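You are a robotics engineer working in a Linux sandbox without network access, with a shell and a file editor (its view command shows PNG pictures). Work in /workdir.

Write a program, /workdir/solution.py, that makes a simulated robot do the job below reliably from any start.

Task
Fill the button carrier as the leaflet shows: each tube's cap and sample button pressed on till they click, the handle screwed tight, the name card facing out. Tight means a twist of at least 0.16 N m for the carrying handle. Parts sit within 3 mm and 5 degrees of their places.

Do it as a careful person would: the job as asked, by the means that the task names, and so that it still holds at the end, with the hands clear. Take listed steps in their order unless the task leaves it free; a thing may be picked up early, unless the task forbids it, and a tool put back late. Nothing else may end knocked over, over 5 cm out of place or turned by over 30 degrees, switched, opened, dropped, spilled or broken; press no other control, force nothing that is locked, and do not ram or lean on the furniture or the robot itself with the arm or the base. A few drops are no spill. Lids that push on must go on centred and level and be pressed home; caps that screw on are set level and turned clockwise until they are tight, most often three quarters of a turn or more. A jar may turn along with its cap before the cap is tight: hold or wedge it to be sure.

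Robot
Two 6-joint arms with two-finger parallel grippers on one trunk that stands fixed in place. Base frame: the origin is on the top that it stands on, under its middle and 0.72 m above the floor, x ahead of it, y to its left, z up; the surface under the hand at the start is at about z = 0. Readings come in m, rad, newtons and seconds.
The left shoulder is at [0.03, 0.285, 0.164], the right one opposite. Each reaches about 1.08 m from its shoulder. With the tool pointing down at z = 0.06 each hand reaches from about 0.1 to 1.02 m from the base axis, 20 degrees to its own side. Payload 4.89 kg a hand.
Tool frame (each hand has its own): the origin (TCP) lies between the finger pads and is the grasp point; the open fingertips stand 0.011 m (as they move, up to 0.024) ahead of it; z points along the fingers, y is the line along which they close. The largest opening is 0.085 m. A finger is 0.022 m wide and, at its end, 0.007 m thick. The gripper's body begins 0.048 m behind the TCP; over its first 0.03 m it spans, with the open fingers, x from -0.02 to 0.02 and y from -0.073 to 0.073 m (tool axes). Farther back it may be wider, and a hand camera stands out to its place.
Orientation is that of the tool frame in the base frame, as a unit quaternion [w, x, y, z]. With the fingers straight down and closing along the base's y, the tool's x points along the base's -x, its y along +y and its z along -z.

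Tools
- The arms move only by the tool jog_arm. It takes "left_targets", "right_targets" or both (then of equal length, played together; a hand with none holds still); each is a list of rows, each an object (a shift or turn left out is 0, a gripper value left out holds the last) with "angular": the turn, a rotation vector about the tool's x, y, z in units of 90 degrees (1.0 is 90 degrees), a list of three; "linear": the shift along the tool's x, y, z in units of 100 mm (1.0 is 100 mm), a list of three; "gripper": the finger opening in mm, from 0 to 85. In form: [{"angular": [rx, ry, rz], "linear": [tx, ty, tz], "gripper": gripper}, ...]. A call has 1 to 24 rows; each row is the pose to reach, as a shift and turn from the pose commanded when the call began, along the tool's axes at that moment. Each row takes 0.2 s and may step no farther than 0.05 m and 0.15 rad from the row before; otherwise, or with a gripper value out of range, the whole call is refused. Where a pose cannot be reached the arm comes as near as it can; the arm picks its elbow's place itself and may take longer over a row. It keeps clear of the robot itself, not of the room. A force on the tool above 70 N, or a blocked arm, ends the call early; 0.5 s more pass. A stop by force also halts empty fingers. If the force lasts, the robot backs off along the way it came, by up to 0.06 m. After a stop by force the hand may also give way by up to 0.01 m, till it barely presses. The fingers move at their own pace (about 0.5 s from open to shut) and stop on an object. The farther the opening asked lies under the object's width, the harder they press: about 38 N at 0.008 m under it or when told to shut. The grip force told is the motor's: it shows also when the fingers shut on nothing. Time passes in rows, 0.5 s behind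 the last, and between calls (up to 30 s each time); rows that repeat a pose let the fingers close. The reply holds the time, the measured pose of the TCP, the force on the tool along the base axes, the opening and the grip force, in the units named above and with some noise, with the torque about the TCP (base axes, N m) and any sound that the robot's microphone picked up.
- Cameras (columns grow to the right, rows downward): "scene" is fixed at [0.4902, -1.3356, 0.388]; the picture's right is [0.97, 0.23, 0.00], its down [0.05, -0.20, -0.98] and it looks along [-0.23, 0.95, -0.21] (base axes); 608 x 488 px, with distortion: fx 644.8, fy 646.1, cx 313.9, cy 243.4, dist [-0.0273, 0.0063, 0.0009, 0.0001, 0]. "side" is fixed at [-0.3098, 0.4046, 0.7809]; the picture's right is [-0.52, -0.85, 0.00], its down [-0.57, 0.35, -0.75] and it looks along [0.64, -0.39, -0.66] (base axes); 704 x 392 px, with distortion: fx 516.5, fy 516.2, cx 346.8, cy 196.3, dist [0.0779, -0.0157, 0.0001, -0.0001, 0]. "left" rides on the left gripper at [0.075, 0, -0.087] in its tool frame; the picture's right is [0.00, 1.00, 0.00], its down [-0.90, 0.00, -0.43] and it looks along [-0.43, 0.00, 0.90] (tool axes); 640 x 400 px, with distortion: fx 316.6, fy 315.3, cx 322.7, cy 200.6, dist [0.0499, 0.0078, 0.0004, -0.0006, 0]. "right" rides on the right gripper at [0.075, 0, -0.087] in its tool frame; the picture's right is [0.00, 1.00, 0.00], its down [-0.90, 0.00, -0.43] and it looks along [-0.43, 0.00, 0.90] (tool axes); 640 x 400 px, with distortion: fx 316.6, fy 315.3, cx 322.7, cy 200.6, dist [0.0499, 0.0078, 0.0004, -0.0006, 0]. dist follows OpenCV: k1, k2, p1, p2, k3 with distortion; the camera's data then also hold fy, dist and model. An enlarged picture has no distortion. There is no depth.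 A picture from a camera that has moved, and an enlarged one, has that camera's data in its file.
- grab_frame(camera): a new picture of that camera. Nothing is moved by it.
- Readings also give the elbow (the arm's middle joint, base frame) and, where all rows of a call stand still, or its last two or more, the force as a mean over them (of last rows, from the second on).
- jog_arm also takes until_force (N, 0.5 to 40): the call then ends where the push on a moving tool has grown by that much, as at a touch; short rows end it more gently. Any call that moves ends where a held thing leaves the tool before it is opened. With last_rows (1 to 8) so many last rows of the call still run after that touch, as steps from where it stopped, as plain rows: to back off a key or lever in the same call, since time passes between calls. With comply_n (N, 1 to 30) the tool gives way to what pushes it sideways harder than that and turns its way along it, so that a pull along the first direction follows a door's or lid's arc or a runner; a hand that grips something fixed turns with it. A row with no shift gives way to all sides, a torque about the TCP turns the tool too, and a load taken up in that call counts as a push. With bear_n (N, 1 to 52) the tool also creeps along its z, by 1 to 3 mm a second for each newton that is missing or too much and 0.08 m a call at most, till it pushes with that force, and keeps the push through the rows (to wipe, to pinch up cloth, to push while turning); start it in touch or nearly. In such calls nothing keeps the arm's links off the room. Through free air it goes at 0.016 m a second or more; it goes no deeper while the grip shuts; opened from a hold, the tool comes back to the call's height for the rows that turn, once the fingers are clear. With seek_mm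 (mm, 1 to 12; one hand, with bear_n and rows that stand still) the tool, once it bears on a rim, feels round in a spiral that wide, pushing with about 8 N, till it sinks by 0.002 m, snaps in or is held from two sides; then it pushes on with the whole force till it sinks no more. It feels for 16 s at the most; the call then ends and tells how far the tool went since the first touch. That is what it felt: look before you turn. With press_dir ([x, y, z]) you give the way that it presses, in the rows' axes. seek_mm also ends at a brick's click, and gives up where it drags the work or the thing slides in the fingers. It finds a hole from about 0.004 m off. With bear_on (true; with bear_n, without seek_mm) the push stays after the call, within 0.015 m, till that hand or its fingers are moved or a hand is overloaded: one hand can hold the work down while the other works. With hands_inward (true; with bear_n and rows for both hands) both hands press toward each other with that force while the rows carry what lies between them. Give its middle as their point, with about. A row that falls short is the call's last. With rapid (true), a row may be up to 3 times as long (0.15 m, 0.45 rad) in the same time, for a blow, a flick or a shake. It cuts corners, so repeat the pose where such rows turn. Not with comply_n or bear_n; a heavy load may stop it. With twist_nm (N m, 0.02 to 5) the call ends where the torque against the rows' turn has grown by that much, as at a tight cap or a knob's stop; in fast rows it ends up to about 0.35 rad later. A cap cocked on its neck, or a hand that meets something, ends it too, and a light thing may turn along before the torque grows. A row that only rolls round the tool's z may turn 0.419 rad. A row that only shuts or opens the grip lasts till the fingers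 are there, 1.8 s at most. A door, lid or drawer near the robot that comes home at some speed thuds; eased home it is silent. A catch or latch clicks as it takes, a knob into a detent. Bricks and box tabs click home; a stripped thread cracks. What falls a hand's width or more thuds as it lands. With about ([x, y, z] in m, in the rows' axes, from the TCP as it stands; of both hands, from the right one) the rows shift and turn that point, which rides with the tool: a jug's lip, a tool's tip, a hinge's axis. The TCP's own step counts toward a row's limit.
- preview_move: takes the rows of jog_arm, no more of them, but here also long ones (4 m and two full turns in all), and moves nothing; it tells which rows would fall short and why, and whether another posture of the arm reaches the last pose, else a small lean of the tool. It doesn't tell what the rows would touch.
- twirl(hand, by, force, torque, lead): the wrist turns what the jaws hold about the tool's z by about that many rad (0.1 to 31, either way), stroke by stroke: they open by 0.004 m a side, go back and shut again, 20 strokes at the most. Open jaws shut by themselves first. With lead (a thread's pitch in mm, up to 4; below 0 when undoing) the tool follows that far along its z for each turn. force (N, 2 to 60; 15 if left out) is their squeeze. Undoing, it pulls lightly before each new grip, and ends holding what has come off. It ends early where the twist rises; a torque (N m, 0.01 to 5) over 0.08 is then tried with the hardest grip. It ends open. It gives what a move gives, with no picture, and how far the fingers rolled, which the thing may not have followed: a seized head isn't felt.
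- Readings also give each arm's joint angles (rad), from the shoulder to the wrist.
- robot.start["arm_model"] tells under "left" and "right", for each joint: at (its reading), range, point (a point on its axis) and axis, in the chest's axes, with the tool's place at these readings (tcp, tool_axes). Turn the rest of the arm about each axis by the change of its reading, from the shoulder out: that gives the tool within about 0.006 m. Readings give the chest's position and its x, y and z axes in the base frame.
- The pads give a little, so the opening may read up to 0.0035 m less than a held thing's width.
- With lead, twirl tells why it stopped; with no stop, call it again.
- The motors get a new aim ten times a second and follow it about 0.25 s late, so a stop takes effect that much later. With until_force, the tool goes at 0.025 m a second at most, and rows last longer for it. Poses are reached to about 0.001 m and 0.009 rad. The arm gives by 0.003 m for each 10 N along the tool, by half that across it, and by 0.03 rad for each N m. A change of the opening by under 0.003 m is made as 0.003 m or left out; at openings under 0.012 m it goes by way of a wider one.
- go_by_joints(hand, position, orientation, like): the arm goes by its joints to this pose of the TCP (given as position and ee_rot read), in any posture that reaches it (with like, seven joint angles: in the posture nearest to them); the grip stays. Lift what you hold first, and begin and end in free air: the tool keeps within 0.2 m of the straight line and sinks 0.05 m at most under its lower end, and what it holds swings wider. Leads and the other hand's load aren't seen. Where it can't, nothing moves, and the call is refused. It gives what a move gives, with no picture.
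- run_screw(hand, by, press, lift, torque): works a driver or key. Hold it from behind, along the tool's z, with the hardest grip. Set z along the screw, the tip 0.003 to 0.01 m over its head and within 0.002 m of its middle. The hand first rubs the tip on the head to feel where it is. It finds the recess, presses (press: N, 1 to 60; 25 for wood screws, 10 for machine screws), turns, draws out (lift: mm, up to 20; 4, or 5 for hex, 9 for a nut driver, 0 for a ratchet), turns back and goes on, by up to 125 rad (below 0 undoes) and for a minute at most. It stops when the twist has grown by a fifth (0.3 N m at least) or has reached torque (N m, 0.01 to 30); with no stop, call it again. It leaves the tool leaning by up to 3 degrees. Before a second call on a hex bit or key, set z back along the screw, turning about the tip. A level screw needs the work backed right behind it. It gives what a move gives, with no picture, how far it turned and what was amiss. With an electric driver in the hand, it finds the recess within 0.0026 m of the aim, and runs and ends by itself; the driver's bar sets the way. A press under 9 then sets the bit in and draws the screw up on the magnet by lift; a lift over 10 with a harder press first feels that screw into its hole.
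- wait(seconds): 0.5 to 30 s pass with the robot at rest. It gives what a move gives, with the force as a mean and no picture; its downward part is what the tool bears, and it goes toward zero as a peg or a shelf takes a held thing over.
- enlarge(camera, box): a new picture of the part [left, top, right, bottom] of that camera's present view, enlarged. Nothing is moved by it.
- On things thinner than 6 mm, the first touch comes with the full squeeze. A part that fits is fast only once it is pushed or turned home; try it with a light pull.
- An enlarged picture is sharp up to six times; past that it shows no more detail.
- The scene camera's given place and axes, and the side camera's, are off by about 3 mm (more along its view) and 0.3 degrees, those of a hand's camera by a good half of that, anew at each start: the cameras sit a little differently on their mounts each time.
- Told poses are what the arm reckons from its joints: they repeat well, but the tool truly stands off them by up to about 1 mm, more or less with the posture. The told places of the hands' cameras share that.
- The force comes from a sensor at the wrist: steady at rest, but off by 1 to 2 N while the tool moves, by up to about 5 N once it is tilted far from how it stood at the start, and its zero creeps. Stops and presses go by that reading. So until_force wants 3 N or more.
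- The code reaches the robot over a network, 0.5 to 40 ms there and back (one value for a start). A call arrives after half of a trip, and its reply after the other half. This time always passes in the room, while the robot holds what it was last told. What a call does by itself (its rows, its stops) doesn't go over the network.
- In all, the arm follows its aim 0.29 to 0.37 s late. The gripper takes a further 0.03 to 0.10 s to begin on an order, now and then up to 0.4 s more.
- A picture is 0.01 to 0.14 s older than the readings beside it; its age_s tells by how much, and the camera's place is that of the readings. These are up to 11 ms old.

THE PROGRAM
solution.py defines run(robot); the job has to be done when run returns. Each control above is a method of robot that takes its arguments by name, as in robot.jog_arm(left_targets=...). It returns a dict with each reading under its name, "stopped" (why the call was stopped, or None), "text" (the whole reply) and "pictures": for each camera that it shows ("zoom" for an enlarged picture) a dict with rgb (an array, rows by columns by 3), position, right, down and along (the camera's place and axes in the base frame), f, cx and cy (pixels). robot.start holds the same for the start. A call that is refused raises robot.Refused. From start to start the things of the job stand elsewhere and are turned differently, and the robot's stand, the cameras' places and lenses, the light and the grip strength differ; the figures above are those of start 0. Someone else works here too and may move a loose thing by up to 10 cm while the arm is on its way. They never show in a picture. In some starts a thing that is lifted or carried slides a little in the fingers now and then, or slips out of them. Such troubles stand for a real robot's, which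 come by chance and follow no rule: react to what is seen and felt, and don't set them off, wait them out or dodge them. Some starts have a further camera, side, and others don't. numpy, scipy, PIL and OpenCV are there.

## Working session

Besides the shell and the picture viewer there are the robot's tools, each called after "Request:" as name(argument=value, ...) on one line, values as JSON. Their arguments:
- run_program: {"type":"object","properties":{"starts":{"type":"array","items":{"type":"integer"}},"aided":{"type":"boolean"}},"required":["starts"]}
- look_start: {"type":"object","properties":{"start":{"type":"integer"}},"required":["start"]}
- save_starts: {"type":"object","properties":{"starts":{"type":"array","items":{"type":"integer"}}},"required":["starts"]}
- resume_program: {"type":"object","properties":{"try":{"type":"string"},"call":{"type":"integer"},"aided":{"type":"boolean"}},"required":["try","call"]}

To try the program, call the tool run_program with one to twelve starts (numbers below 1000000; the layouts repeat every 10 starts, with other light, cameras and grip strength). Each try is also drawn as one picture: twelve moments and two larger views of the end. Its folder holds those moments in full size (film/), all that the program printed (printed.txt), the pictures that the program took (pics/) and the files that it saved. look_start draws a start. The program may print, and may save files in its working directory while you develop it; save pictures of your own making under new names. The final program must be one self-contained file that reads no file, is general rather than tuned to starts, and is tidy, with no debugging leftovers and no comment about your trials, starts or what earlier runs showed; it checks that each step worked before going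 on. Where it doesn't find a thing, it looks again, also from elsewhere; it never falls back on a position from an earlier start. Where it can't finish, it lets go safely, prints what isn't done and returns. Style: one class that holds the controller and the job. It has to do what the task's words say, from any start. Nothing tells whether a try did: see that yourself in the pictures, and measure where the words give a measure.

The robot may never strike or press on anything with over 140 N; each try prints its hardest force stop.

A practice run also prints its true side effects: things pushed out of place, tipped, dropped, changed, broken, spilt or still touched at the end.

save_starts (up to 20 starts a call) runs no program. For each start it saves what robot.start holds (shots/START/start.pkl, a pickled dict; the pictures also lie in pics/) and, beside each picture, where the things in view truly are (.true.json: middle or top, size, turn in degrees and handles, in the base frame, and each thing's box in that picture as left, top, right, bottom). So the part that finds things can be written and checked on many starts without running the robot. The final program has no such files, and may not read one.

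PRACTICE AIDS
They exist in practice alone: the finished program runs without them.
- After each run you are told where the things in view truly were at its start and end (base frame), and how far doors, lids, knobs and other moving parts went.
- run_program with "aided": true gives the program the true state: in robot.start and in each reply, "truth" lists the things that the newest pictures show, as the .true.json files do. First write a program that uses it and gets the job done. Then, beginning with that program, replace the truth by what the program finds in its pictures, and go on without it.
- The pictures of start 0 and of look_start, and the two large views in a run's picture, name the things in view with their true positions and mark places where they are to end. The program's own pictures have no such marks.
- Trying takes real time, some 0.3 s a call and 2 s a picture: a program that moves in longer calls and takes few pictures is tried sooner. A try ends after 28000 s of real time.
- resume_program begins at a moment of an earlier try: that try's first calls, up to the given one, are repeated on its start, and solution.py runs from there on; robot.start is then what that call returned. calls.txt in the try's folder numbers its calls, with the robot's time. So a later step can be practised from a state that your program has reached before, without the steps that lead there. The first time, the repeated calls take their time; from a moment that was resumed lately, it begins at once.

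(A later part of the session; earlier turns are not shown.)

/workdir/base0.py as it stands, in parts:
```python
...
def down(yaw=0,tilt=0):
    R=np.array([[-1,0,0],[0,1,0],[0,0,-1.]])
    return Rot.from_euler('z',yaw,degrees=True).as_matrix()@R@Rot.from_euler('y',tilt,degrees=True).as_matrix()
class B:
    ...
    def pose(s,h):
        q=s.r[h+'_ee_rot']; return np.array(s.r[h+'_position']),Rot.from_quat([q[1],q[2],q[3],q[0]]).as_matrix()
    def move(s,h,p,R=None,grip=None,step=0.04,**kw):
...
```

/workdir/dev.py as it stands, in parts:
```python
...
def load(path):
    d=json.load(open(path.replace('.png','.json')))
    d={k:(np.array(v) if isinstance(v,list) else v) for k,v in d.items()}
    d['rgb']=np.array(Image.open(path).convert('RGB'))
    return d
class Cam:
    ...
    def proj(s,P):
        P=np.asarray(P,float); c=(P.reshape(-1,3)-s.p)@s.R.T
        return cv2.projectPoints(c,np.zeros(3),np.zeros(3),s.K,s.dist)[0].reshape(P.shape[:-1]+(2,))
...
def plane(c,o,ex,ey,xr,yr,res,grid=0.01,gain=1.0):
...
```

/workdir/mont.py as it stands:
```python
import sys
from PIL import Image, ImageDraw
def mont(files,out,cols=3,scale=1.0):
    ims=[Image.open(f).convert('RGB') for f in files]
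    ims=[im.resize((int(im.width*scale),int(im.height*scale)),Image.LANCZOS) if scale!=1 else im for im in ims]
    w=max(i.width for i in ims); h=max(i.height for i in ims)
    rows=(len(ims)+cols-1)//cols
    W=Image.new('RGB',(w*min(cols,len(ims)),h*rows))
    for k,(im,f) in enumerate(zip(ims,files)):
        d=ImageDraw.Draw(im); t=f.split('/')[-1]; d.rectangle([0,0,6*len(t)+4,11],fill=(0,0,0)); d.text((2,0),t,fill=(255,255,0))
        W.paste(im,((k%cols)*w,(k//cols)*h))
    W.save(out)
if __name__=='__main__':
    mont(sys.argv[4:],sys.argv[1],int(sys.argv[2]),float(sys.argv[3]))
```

View /workdir/v/m.png

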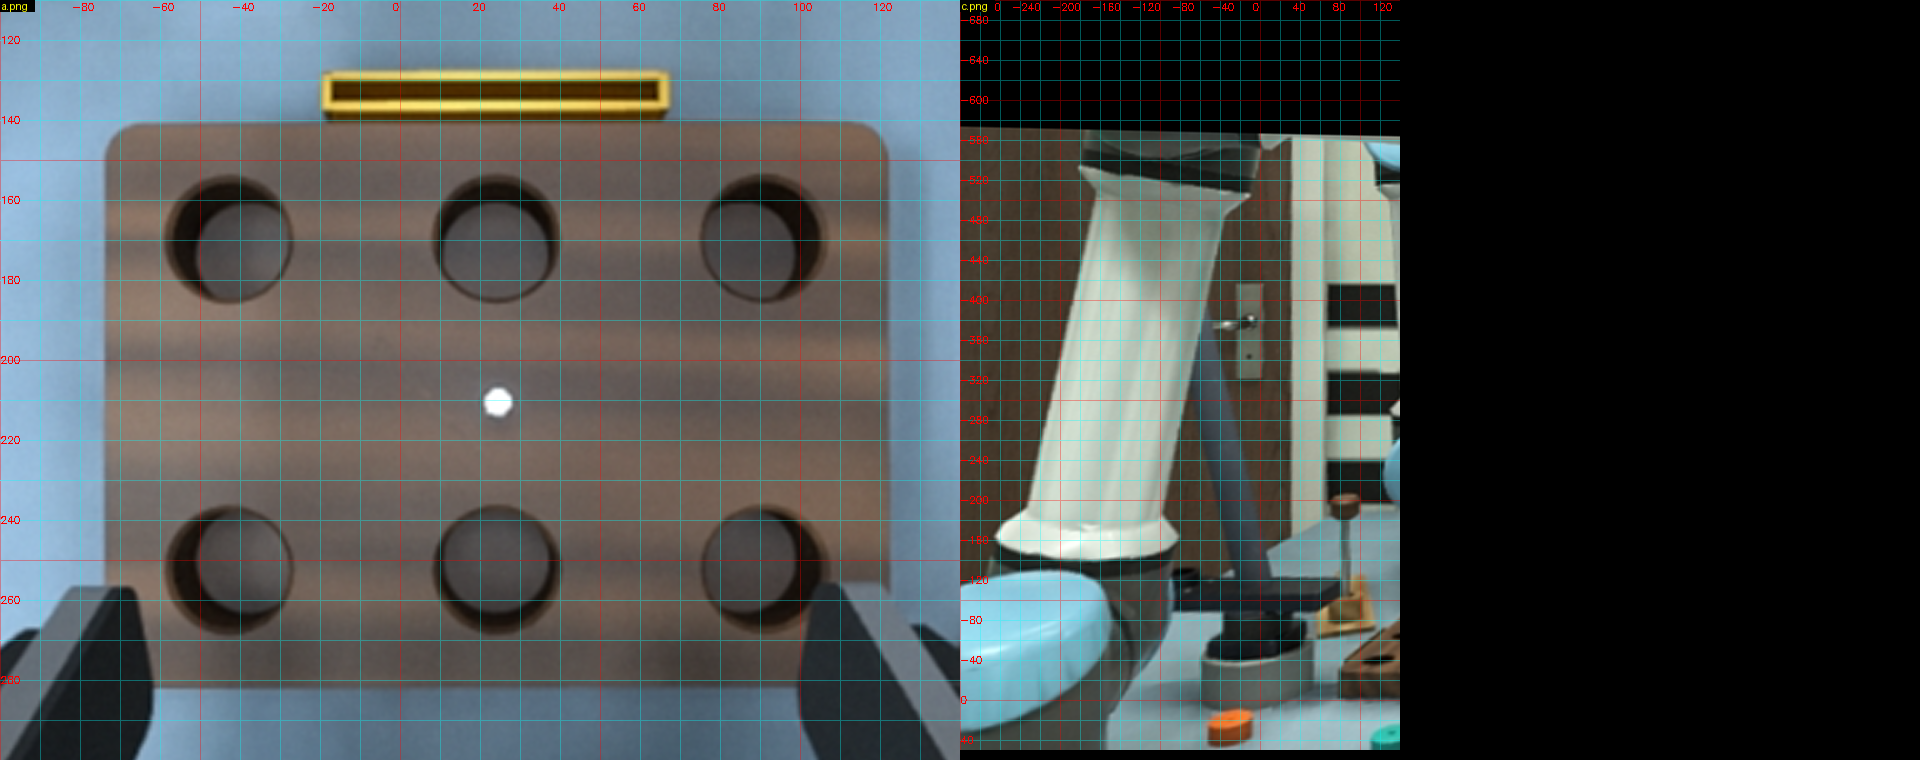

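```bash
mkdir -p /workdir/src; cd /workdir; cat > src/10_geom.py <<'EOF'

# ---------------------------------------------------------------- geometry

X, Y, Z = np.eye(3)
DOWN = np.diag([-1.0, 1.0, -1.0])


def turn(axis, angle):
    return Rotation.from_rotvec(np.multiply(axis, angle)).as_matrix()


def unit(v):
    return v / np.maximum(norm(v, axis=-1, keepdims=True), 1e-12)


def wrap(angle):
    return (angle + np.pi) % (2 * np.pi) - np.pi


def at(p, z):
    """The point over p at the height z."""
    return np.array([p[0], p[1], z])


def pointing_down(yaw, tilt=0.0):
    """Tool axes: fingers down, then tilted about the line they close along."""
    return turn(Z, yaw) @ DOWN @ turn(Y, tilt)


def solid(centre, half=(0, 0, 0), radius=0.0, rounding=0.0, axes=np.eye(3)):
    """A box that is widened sideways by radius and all round by rounding."""
    return np.r_[centre, half, radius, rounding, np.ravel(axes)]


def upright(p, radius, top, foot=0.0):
    return solid(at(p, (top + foot) / 2), (0, 0, (top - foot) / 2), radius)


def capsule(a, b, radius):
    a, b = np.asarray(a, float), np.asarray(b, float)
    z = unit(b - a)
    x = unit(np.cross(z, [0.31, 0.53, 0.79]))
    return solid((a + b) / 2, (0, 0, norm(b - a) / 2), 0, radius, np.c_[x, np.cross(z, x), z])


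def distance_to(points, solids):
    """Distance of each point to the nearest of the solids."""
    best = np.full(points.shape[:-1], 9.0)
    for s in solids:
        d = np.abs((points - s[:3]) @ s[8:].reshape(3, 3)) - s[3:6]
        side = np.hypot(np.maximum(d[..., 0], 0), np.maximum(d[..., 1], 0)) - s[6]
        best = np.minimum(best, np.hypot(np.maximum(side, 0), np.maximum(d[..., 2], 0)) - s[7])
    return best


# ---------------------------------------------------------------- the arms

SHOULDER_Z, UPPER_ARM, FOREARM, WRIST_OUT, WRIST_ON, TOOL_LENGTH = 0.164, 0.425, 0.392, 0.134, 0.1, 0.242
FOOT = np.array([0.06, -0.42, 0.0])
MIRROR = {"right": np.array([1.0, 1.0, 1.0]), "left": np.array([1.0, -1.0, 1.0])}
JOINT_LOW = np.array([-2.9, -1.55, 0.3, -1.05, 0.3, -2.98])
JOINT_HIGH = np.array([2.9, 1.85, 2.8, 4.6, 2.84, 2.98])
CAMERA_AT = np.array([0.075, 0.0, -0.087])
CAMERA_TILT = np.radians(25.5)
POST = [upright((0, 0), 0.052, 0.085), solid((-0.025, 0, 0.097), (0.096, 0.03, 0.012)),
        capsule((-0.008, 0, 0.11), (-0.19, 0, 0.86), 0.022), solid((-0.13, 0, 0.87), (0.07, 0.06, 0.04))]


def arm_axes(q0):
    zero = np.zeros_like(q0)
    return np.stack([np.cos(q0), np.sin(q0), zero], -1), np.stack([-np.sin(q0), np.cos(q0), zero], -1)


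def forward(hand, q):
    """TCP, tool axes and the links (end, end, radius) for rows of joint angles."""
    q = np.atleast_2d(q)
    ahead, out = arm_axes(q[:, 0])
    c = q.T[:, :, None]
    shoulder = FOOT + SHOULDER_Z * Z + 0 * ahead
    elbow = shoulder + UPPER_ARM * (np.cos(c[1]) * Z + np.sin(c[1]) * ahead)
    wrist1 = elbow + FOREARM * (np.cos(c[1] + c[2]) * Z + np.sin(c[1] + c[2]) * ahead)
    pitch = c[1] + c[2] - c[3]
    link = np.cos(pitch) * ahead - np.sin(pitch) * Z
    wrist2 = wrist1 + WRIST_OUT * out
    wrist3 = wrist2 + WRIST_ON * link
    z = np.cos(c[4]) * out - np.sin(c[4]) * (np.cos(pitch) * Z + np.sin(pitch) * ahead)
    x = -np.cos(c[5]) * link - np.sin(c[5]) * np.cross(z, link)
    m = MIRROR[hand]
    links = [(shoulder - 0.15 * Z, shoulder + 0.01 * Z, 0.062),
             (shoulder + 0.04 * out, shoulder + 0.158 * out, 0.062),
             (shoulder + 0.138 * out, elbow + 0.138 * out, 0.052),
             (elbow + 0.027 * out, elbow + 0.15 * out, 0.06),
             (elbow + 0.007 * out, wrist1 + 0.007 * out, 0.042),
             (wrist1 - 0.015 * out, wrist2, 0.043),
             (wrist2 - 0.015 * link, wrist3, 0.043),
             (wrist3 - 0.02 * z, wrist3 + 0.11 * z, 0.043)]
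    axes = np.stack([x * m, np.cross(z * m, x * m), z * m], -1)
    return (wrist3 + TOOL_LENGTH * z) * m, axes, [(a * m, b * m, r) for a, b, r in links]


def inverse(hand, tcp, axes):
    """Joint angles (elbow up) for rows of poses; NaN where there are none."""
    m = MIRROR[hand]
    axes = np.reshape(axes, (-1, 3, 3))
    x, z = axes[:, :, 0] * m, axes[:, :, 2] * m
    wrist3 = np.atleast_2d(tcp) * m - TOOL_LENGTH * z - FOOT - SHOULDER_Z * Z
    x, z = x + 0 * wrist3, z + 0 * wrist3
    reach = np.hypot(wrist3[:, 0], wrist3[:, 1])
    q0 = wrap(np.arctan2(wrist3[:, 1], wrist3[:, 0]) - np.arcsin(np.minimum(WRIST_OUT / reach, 1)))
    ahead, out = arm_axes(q0)
    q4 = np.arccos(np.clip((z * out).sum(1), -1, 1))
    pitch = np.arctan2(-(z * ahead).sum(1), -z[:, 2])
    link = np.cos(pitch)[:, None] * ahead - np.sin(pitch)[:, None] * Z
    wrist1 = wrist3 - WRIST_ON * link
    far, high = (wrist1 * ahead).sum(1), wrist1[:, 2]
    bend = (far ** 2 + high ** 2 - UPPER_ARM ** 2 - FOREARM ** 2) / (2 * UPPER_ARM * FOREARM)
    q2 = np.arccos(np.clip(bend, -1, 1))
    q1 = np.arctan2(far, high) - np.arctan2(FOREARM * np.sin(q2), UPPER_ARM + FOREARM * np.cos(q2))
    q5 = np.arctan2(-(x * np.cross(z, link)).sum(1), -(x * link).sum(1))
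    q = np.c_[q0, q1, q2, q1 + q2 - pitch, q4, q5]
    q[~joints_allowed(q) | (reach < WRIST_OUT + 0.03)] = np.nan
    return q


def joints_allowed(q):
    return np.all((q > JOINT_LOW) & (q < JOINT_HIGH), axis=-1)


def tip_of(width):
    """How far the fingertips stand ahead of the TCP at this opening."""
    return np.sqrt(0.057 ** 2 - (width / 2 - 0.006) ** 2) - 0.0327


def gripper_balls(width):
    """The gripper as balls (x, y, z, radius) in the tool frame."""
    tip, half = tip_of(width), width / 2
    knuckle = np.array([half + 0.022, tip - 0.054])
    crank = np.array([0.056 + 0.12 * width, -0.064 - 0.3 * width])
    balls = [(0, 0, -0.066, 0.022), (0, 0, -0.118, 0.04), (0.083, 0, -0.1, 0.023),
             (0.056, 0, -0.115, 0.014), (-0.042, 0, -0.094, 0.02), (-0.042, 0, -0.112, 0.02)]
    for s in (-1, 1):
        balls += [(0, s * 0.021, -0.084, 0.023), (0, s * (half + 0.012), tip - 0.054, 0.013)]
        for x in (-0.006, 0.006):
            balls += [(x, s * (half + r), tip - d, r) for d, r in ((0.005, 0.005), (0.015, 0.0055), (0.026, 0.006), (0.037, 0.007))]
            balls += [(x, s * y, z, 0.008) for y, z in np.linspace(knuckle, crank, 5)]
    return np.array(balls)


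def link_balls(links, spacing=0.04):
    """Links as balls: centres (rows, balls, 3) and radii."""
    centres, radii = [], []
    for a, b, r in links:
        t = np.linspace(0, 1, int(norm(b[0] - a[0]) / spacing) + 2)
        centres.append(a[:, None] + (b - a)[:, None] * t[:, None])
        radii += [r] * len(t)
    return np.concatenate(centres, 1), np.array(radii)


def link_distance(points, link):
    a, b, r = link
    along = (b - a)[:, None]
    t = np.clip(((points - a[:, None]) * along).sum(-1) / (along ** 2).sum(-1), 0, 1)
    return norm(points - a[:, None] - t[..., None] * along, axis=-1) - r
EOF
cat > src/00_head.py <<'EOF'
"""Fills the button carrier as its leaflet shows."""
import itertools
from types import SimpleNamespace

import cv2
import numpy as np
from numpy.linalg import norm
from scipy.optimize import least_squares, linear_sum_assignment
from scipy.sparse.csgraph import dijkstra
from scipy.spatial.transform import Rotation
EOF
cat > t1.py <<'EOF'
exec(open('src/00_head.py').read()+open('src/10_geom.py').read())
import dev,pickle
from PIL import Image
for s in (0,1,4,8):
    st=pickle.load(open(f'shots/{s}/start.pkl','rb'))
    for h in ('left','right'):
        q=np.delete(st[h+'_joint angles'],2); p,R,L=forward(h,q)
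        print(h,np.round((p[0]-st[h+'_position'])*1000,1),np.round(inverse(h,p,R)[0]-q,4))
for h,q in (('right',[-0.648,-0.71,2.585,0.229,0.646,-0.059]),('right',[-0.66,-0.738,2.583,0.227,0.66,-0.035]),('left',[-0.154,-0.988,2.55,0.808,0.759,0.536]),('right',[0.087,-0.822,2.763,1.894,0.641,1.395])):
    p,R,L=forward(h,q); g=gripper_balls(0.085); P=p[:,None]+np.einsum('nij,kj->nki',R,g[:,:3]); c,r=link_balls(L[5:])
    P=np.concatenate([P,c],1); r=np.r_[g[:,3],r]
    print(h,np.round(p,3),'post',[round(float((distance_to(P,[s])-r).min()),3) for s in POST],'self',[round(float((link_distance(P,l)-r).min()),3) for l in L[:5]])
ims=[]
for s,cam in ((0,'scene'),(2,'side'),(6,'scene'),(3,'side'),(5,'side'),(8,'scene')):
    st=pickle.load(open(f'shots/{s}/start.pkl','rb')); c=dev.Cam(st['pictures'][cam]); im=c.rgb.copy()
    def ball(P,r,col):
        d=(P-c.p)@c.R[2]
        if d>0.1:
            uv=c.proj(P)
            if abs(uv).max()<1500: cv2.circle(im,tuple(int(x) for x in uv),int(r*c.K[0,0]/d),col,1)
    for h in ('left','right'):
        q=np.delete(st[h+'_joint angles'],2); p,R,L=forward(h,q); C,r=link_balls(L,0.08)
        for P,rr in zip(C[0],r): ball(P,rr,(255,0,0))
    for t in np.linspace(0,1,12): ball(np.array([-0.008,0,0.11])*(1-t)+t*np.array([-0.19,0,0.86]),0.022,(0,255,0))
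    Image.fromarray(im).save(f'v/o{len(ims)}.png'); ims.append(f'v/o{len(ims)}.png')
import mont; mont.mont(ims,'v/m.png',3)
EOF
python3 t1.py
```

```text
left [-0.3 -0.2  0.2] [-0. -0.  0.  0.  0. -0.]
right [ 0.1 -0.1 -0.5] [0. 0. 0. 0. 0. 0.]
left [-0.5 -0.6 -0.2] [0. 0. 0. 0. 0. 0.]
right [ 0.3  0.1 -0.3] [ 0.  0. -0.  0.  0.  0.]
left [-0.1  0.6  0.3] [0. 0. 0. 0. 0. 0.]
right [-0.4  0.4 -0. ] [-0.  0.  0.  0.  0. -0.]
left [0.6 0.1 0.3] [0. 0. 0. 0. 0. 0.]
right [-0.   0.5  0.3] [-0.  0. -0.  0.  0. -0.]
right [[ 0.213 -0.125  0.28 ]] post [0.238, 0.205, 0.212, 0.547] self [0.077, 0.018, 0.023, 0.232, -0.07]
right [[ 0.211 -0.125  0.279]] post [0.236, 0.204, 0.21, 0.545] self [0.078, 0.018, 0.021, 0.229, -0.07]
left [[0.104 0.113 0.211]] post [0.143, 0.131, 0.128, 0.463] self [0.126, 0.023, 0.029, 0.278, -0.07]
right [[ 0.178 -0.08   0.162]] post [0.12, 0.088, 0.14, 0.54] self [0.044, 0.048, 0.04, 0.275, -0.07]
```

View /workdir/v/m.png

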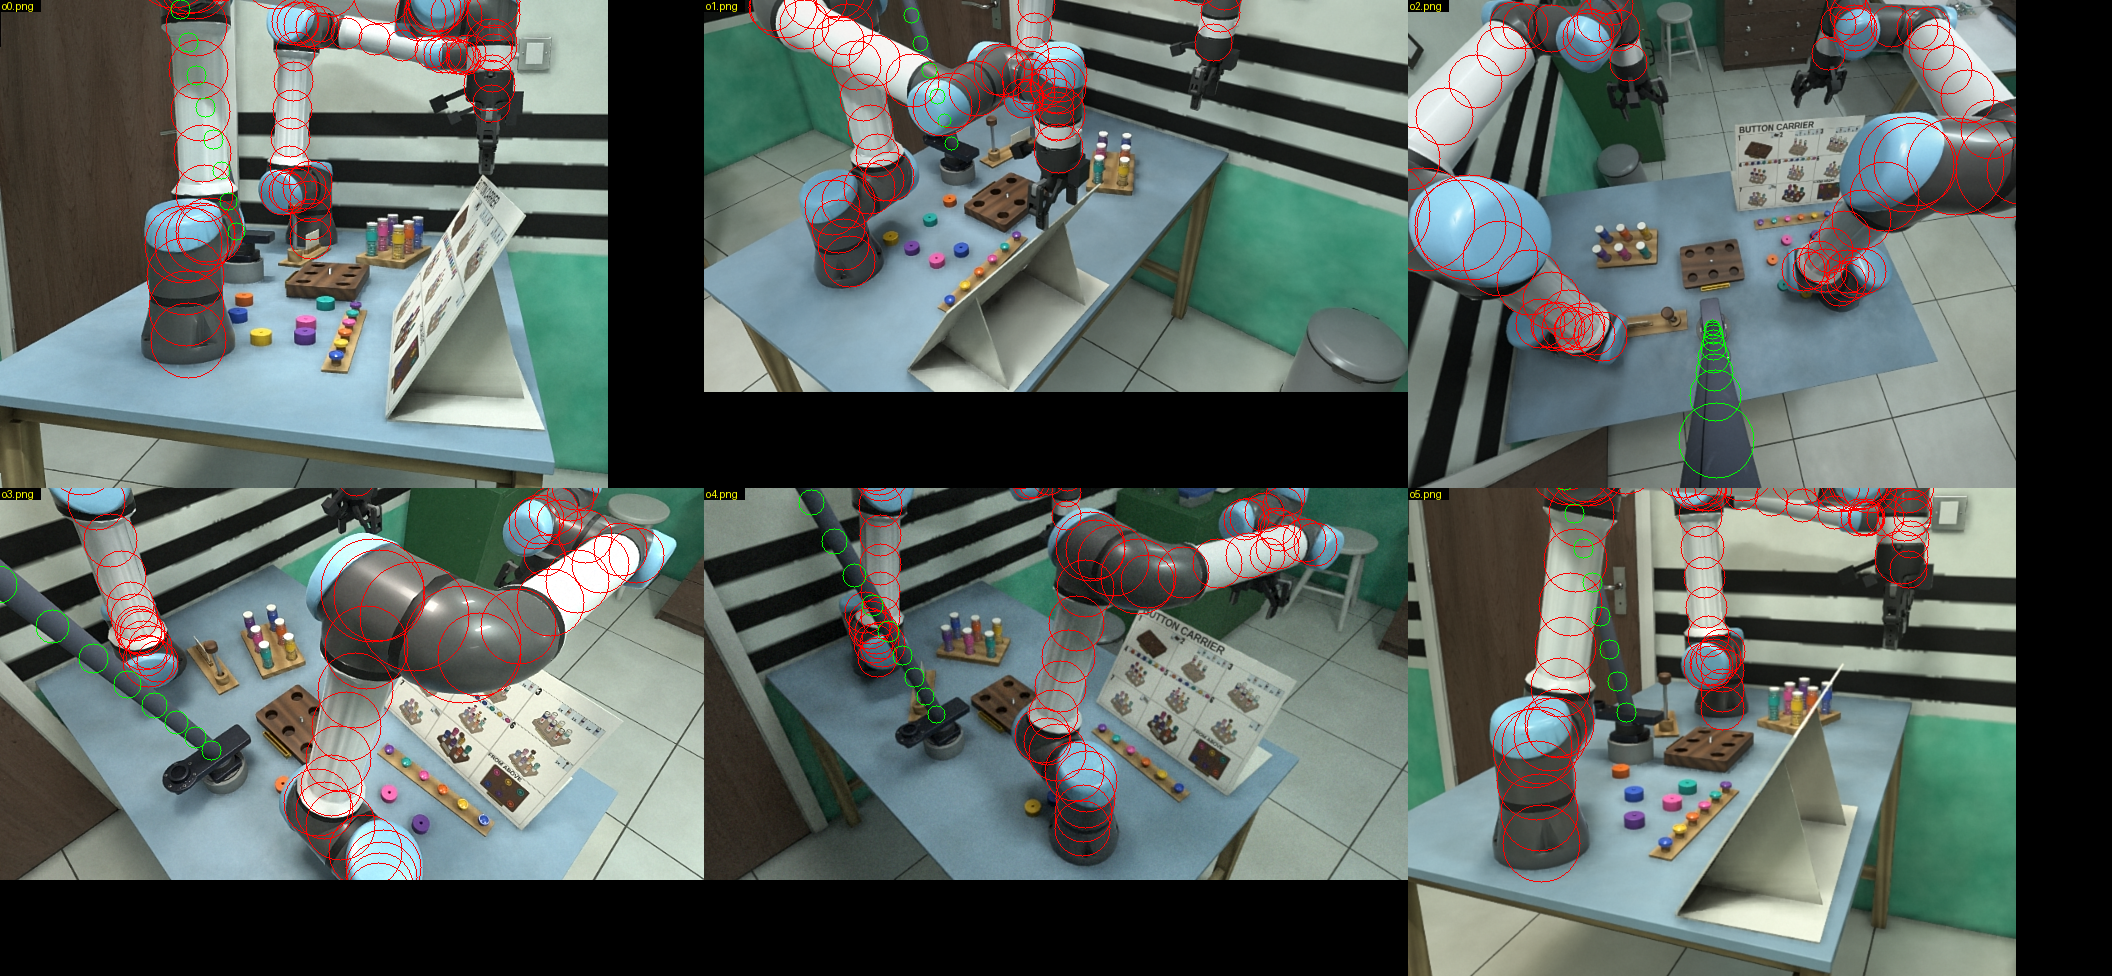

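```bash
cd /workdir; sed -i 's/shoulder + 0.158 \* out/shoulder + 0.162 * out/' src/10_geom.py
cat src/00_head.py src/10_geom.py base0.py > solution.py; cat >> solution.py <<'EOF'
import pickle
def run(robot):
    b=B(robot); rng=np.random.default_rng(0); out=[]
    def probe(h,pts,R,tag):
        p0,R0=b.pose(h); w=list(Rot.from_matrix(R0.T@R).as_rotvec()/(np.pi/2))
        rows=[{'linear':list(R0.T@(p-p0)*10),'angular':w} for p in pts]
        try: t=robot.preview_move(**{h+'_targets':rows})['text']
        except robot.Refused as e: t='refused '+str(e)
        out.append(dict(h=h,pts=np.array(pts),R=R,t=t,tag=tag,q={k:np.delete(b.r[k+'_joint angles'],2) for k in ('left','right')},w=b.r[h+'_grip_width']))
    b.move('right',[0.45,-0.3,0.42]); b.move('right',[0.35,-0.5,0.42]);b.move('left',[0.35,0.15,0.35])
    b.move('left',[0.25,0.05,0.3],grip=10)
    for i in range(50):
        z=rng.uniform(0.04,0.16); a=rng.uniform(-1.2,1.2); d=np.array([np.cos(a),np.sin(a),0]); R=down(rng.uniform(-100,100))
        probe('left',[at(d*0.22,z)]+[at(d*r,z) for r in np.linspace(0.19,0.04,23)],R,'post')
    b.move('left',[0.4,0.3,0.35],grip=50);b.move('left',[0.35,0.5,0.35]); b.move('right',[0.35,-0.3,0.3],grip=50)
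    for i in range(50):
        z=rng.uniform(0.025,0.2); a=rng.uniform(0.2,1.3); d=np.array([np.cos(a),np.sin(a),0]); R=down(rng.uniform(-150,150))
        probe('right',[at(FOOT+d*r,z) for r in np.linspace(0.28,0.165,24)],R,'self')
    b.move('right',[0.35,-0.5,0.42]); b.move('right',[0.25,-0.7,0.42],down(-60)); b.move('right',[0.05,-0.75,0.42],down(-110)); b.move('right',[-0.1,-0.7,0.42],down(-140))
    b.move('left',[0.35,0.15,0.35]); b.move('left',[0.2,-0.15,0.25],down(-40))
    robot.grab_frame(camera='scene'); robot.grab_frame(camera='side')
    for i in range(50):
        z=rng.uniform(0.025,0.2); a=rng.uniform(0.4,1.9); d=np.array([np.cos(a),np.sin(a),0]); R=down(rng.uniform(-180,60))
        probe('left',[at(FOOT+d*r,z) for r in np.linspace(0.21,0.08,24)],R,'other')
    pickle.dump(out,open('probe.pkl','wb'))
EOF
python3 -c "
from dev import *
import mont
fs=[]
for s in (0,4,8,14,18,2):
    c=Cam(f'shots/{s}/pics/000_left.png')
    Image.fromarray(plane(c,[0,0,-0.72],[0,1,0],[1,0,0],(-0.2,1.4),(0.2,1.8),0.004,grid=0.1)).save(f'v/o{s}.png'); fs.append(f'v/o{s}.png')
for s in (2,4,6,14):
    c=Cam(f'shots/{s}/pics/000_scene.png')
    Image.fromarray(plane(c,[0,0,0],[0,-1,0],[-1,0,0],(-0.9,0.9),(-0.8,0.6),0.004,grid=0.1)).save(f'v/p{s}.png'); fs.append(f'v/p{s}.png')
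mont.mont(fs,'v/m.png',4)
"
```

```text
(no output)
```

Request:
run_program(starts=[8])

```text
start 8: the program ran to its end; ended at 31 s after 165 calls; force stops 0; side effects: none; picture: runs/006_start8/film.png
truly, at the start (base frame, m): pink button tube middle [0.257, 0.398, 0.053], turned -111.0 degrees; yellow button tube middle [0.299, 0.309, 0.053], turned -111.0 degrees; teal button tube middle [0.233, 0.334, 0.053], turned -111.0 degrees; blue button tube middle [0.346, 0.437, 0.053], turned -111.0 degrees; purple button tube middle [0.281, 0.461, 0.053], turned -111.0 degrees; orange button tube middle [0.322, 0.373, 0.053], turned -111.0 degrees; name card middle [-0.052, 0.285, 0.033], turned -63.0 degrees; pink cap middle [0.194, -0.211, 0.01], turned 171.0 degrees; pink sample button middle [0.262, -0.222, 0.018], turned 177.0 degrees; yellow cap middle [0.015, -0.306, 0.01], turned 162.0 degrees; yellow sample button middle [0.258, -0.322, 0.018], turned 177.0 degrees; teal cap middle [0.192, -0.134, 0.01], turned -174.0 degrees; teal sample button middle [0.264, -0.172, 0.018], turned 177.0 degrees; blue cap middle [0.111, -0.199, 0.01], turned -150.0 degrees; blue sample button middle [0.255, -0.372, 0.018], turned 177.0 degrees; purple cap middle [0.163, -0.299, 0.01], turned 170.0 degrees
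truly, at the end (base frame, m): pink button tube middle [0.257, 0.398, 0.053], turned -111.0 degrees; yellow button tube middle [0.299, 0.309, 0.053], turned -111.0 degrees; teal button tube middle [0.233, 0.334, 0.053], turned -111.0 degrees; blue button tube middle [0.346, 0.437, 0.053], turned -111.0 degrees; purple button tube middle [0.281, 0.461, 0.053], turned -111.0 degrees; orange button tube middle [0.322, 0.373, 0.053], turned -111.0 degrees; name card middle [-0.052, 0.285, 0.033], turned -63.0 degrees; pink cap middle [0.194, -0.211, 0.01], turned 171.0 degrees; pink sample button middle [0.262, -0.222, 0.018], turned 177.0 degrees; yellow cap middle [0.015, -0.306, 0.01], turned 162.0 degrees; yellow sample button middle [0.258, -0.322, 0.018], turned 177.0 degrees; teal cap middle [0.192, -0.134, 0.01], turned -174.0 degrees; teal sample button middle [0.264, -0.172, 0.018], turned 177.0 degrees; blue cap middle [0.111, -0.199, 0.01], turned -150.0 degrees; blue sample button middle [0.255, -0.372, 0.018], turned 177.0 degrees; purple cap middle [0.163, -0.299, 0.01], turned 170.0 degrees
right move [ 0.45 -0.3   0.42] err [-0.8  0.  -0.2] 0.004 None [-0.038, -0.236, 0.0, 1.588, 1.356, 1.567, -0.038] []
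right move [ 0.35 -0.5   0.42] err [0.6 0.3 1. ] 0.002 None [-0.733, -0.496, 0.0, 1.74, 1.244, 1.566, -0.733] []
left move [0.35 0.15 0.35] err [-0.5 -0.1  0. ] 0.004 None [0.408, -0.283, 0.0, 1.803, 1.52, 1.574, 0.407] []
left move [0.25 0.05 0.3 ] err [ 0.6 -0.2  0.5] 0.003 None [0.771, -0.225, 0.0, 1.887, 1.658, 1.576, 0.771] []
left move [0.4  0.3  0.35] err [ 0.2  0.  -1.8] 0.009 None [-0.044, -0.375, 0.0, 1.868, 1.491, 1.569, -0.044] []
left move [0.35 0.5  0.35] err [0.6 0.2 0.5] 0.004 None [-0.731, -0.536, 0.0, 1.944, 1.408, 1.569, -0.733] []
right move [ 0.35 -0.3   0.3 ] err [-0.6  0.2  0.4] 0.004 None [-0.045, -0.511, 0.0, 2.063, 1.55, 1.574, -0.044] []
right move [ 0.35 -0.5   0.42] err [-0.1 -0.7 -1.3] 0.009 None [-0.737, -0.497, 0.0, 1.747, 1.25, 1.567, -0.737] []
right move [ 0.25 -0.7   0.42] err [ 0.  -0.3  0.9] 0.003 None [-1.382, -0.4, 0.0, 1.693, 1.292, 1.571, -0.333] []
right move [ 0.05 -0.75  0.42] err [ 0.3 -0.1  0.6] 0.002 None [-2.019, -0.424, 0.0, 1.709, 1.286, 1.569, -0.101] []
right move [-0.1  -0.7   0.42] err [-0.2  0.2  0.3] 0.005 None [-2.52, -0.443, 0.0, 1.719, 1.278, 1.569, -0.08] []
left move [0.35 0.15 0.35] err [0.3 0.3 0.9] 0.0 None [0.405, -0.281, 0.0, 1.799, 1.517, 1.573, 0.405] []
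left move [ 0.2  -0.15  0.25] err [-1.6  0.5  0.1] 0.005 None [1.101, 0.209, 0.0, 1.588, 1.799, 1.571, 0.4] []
```

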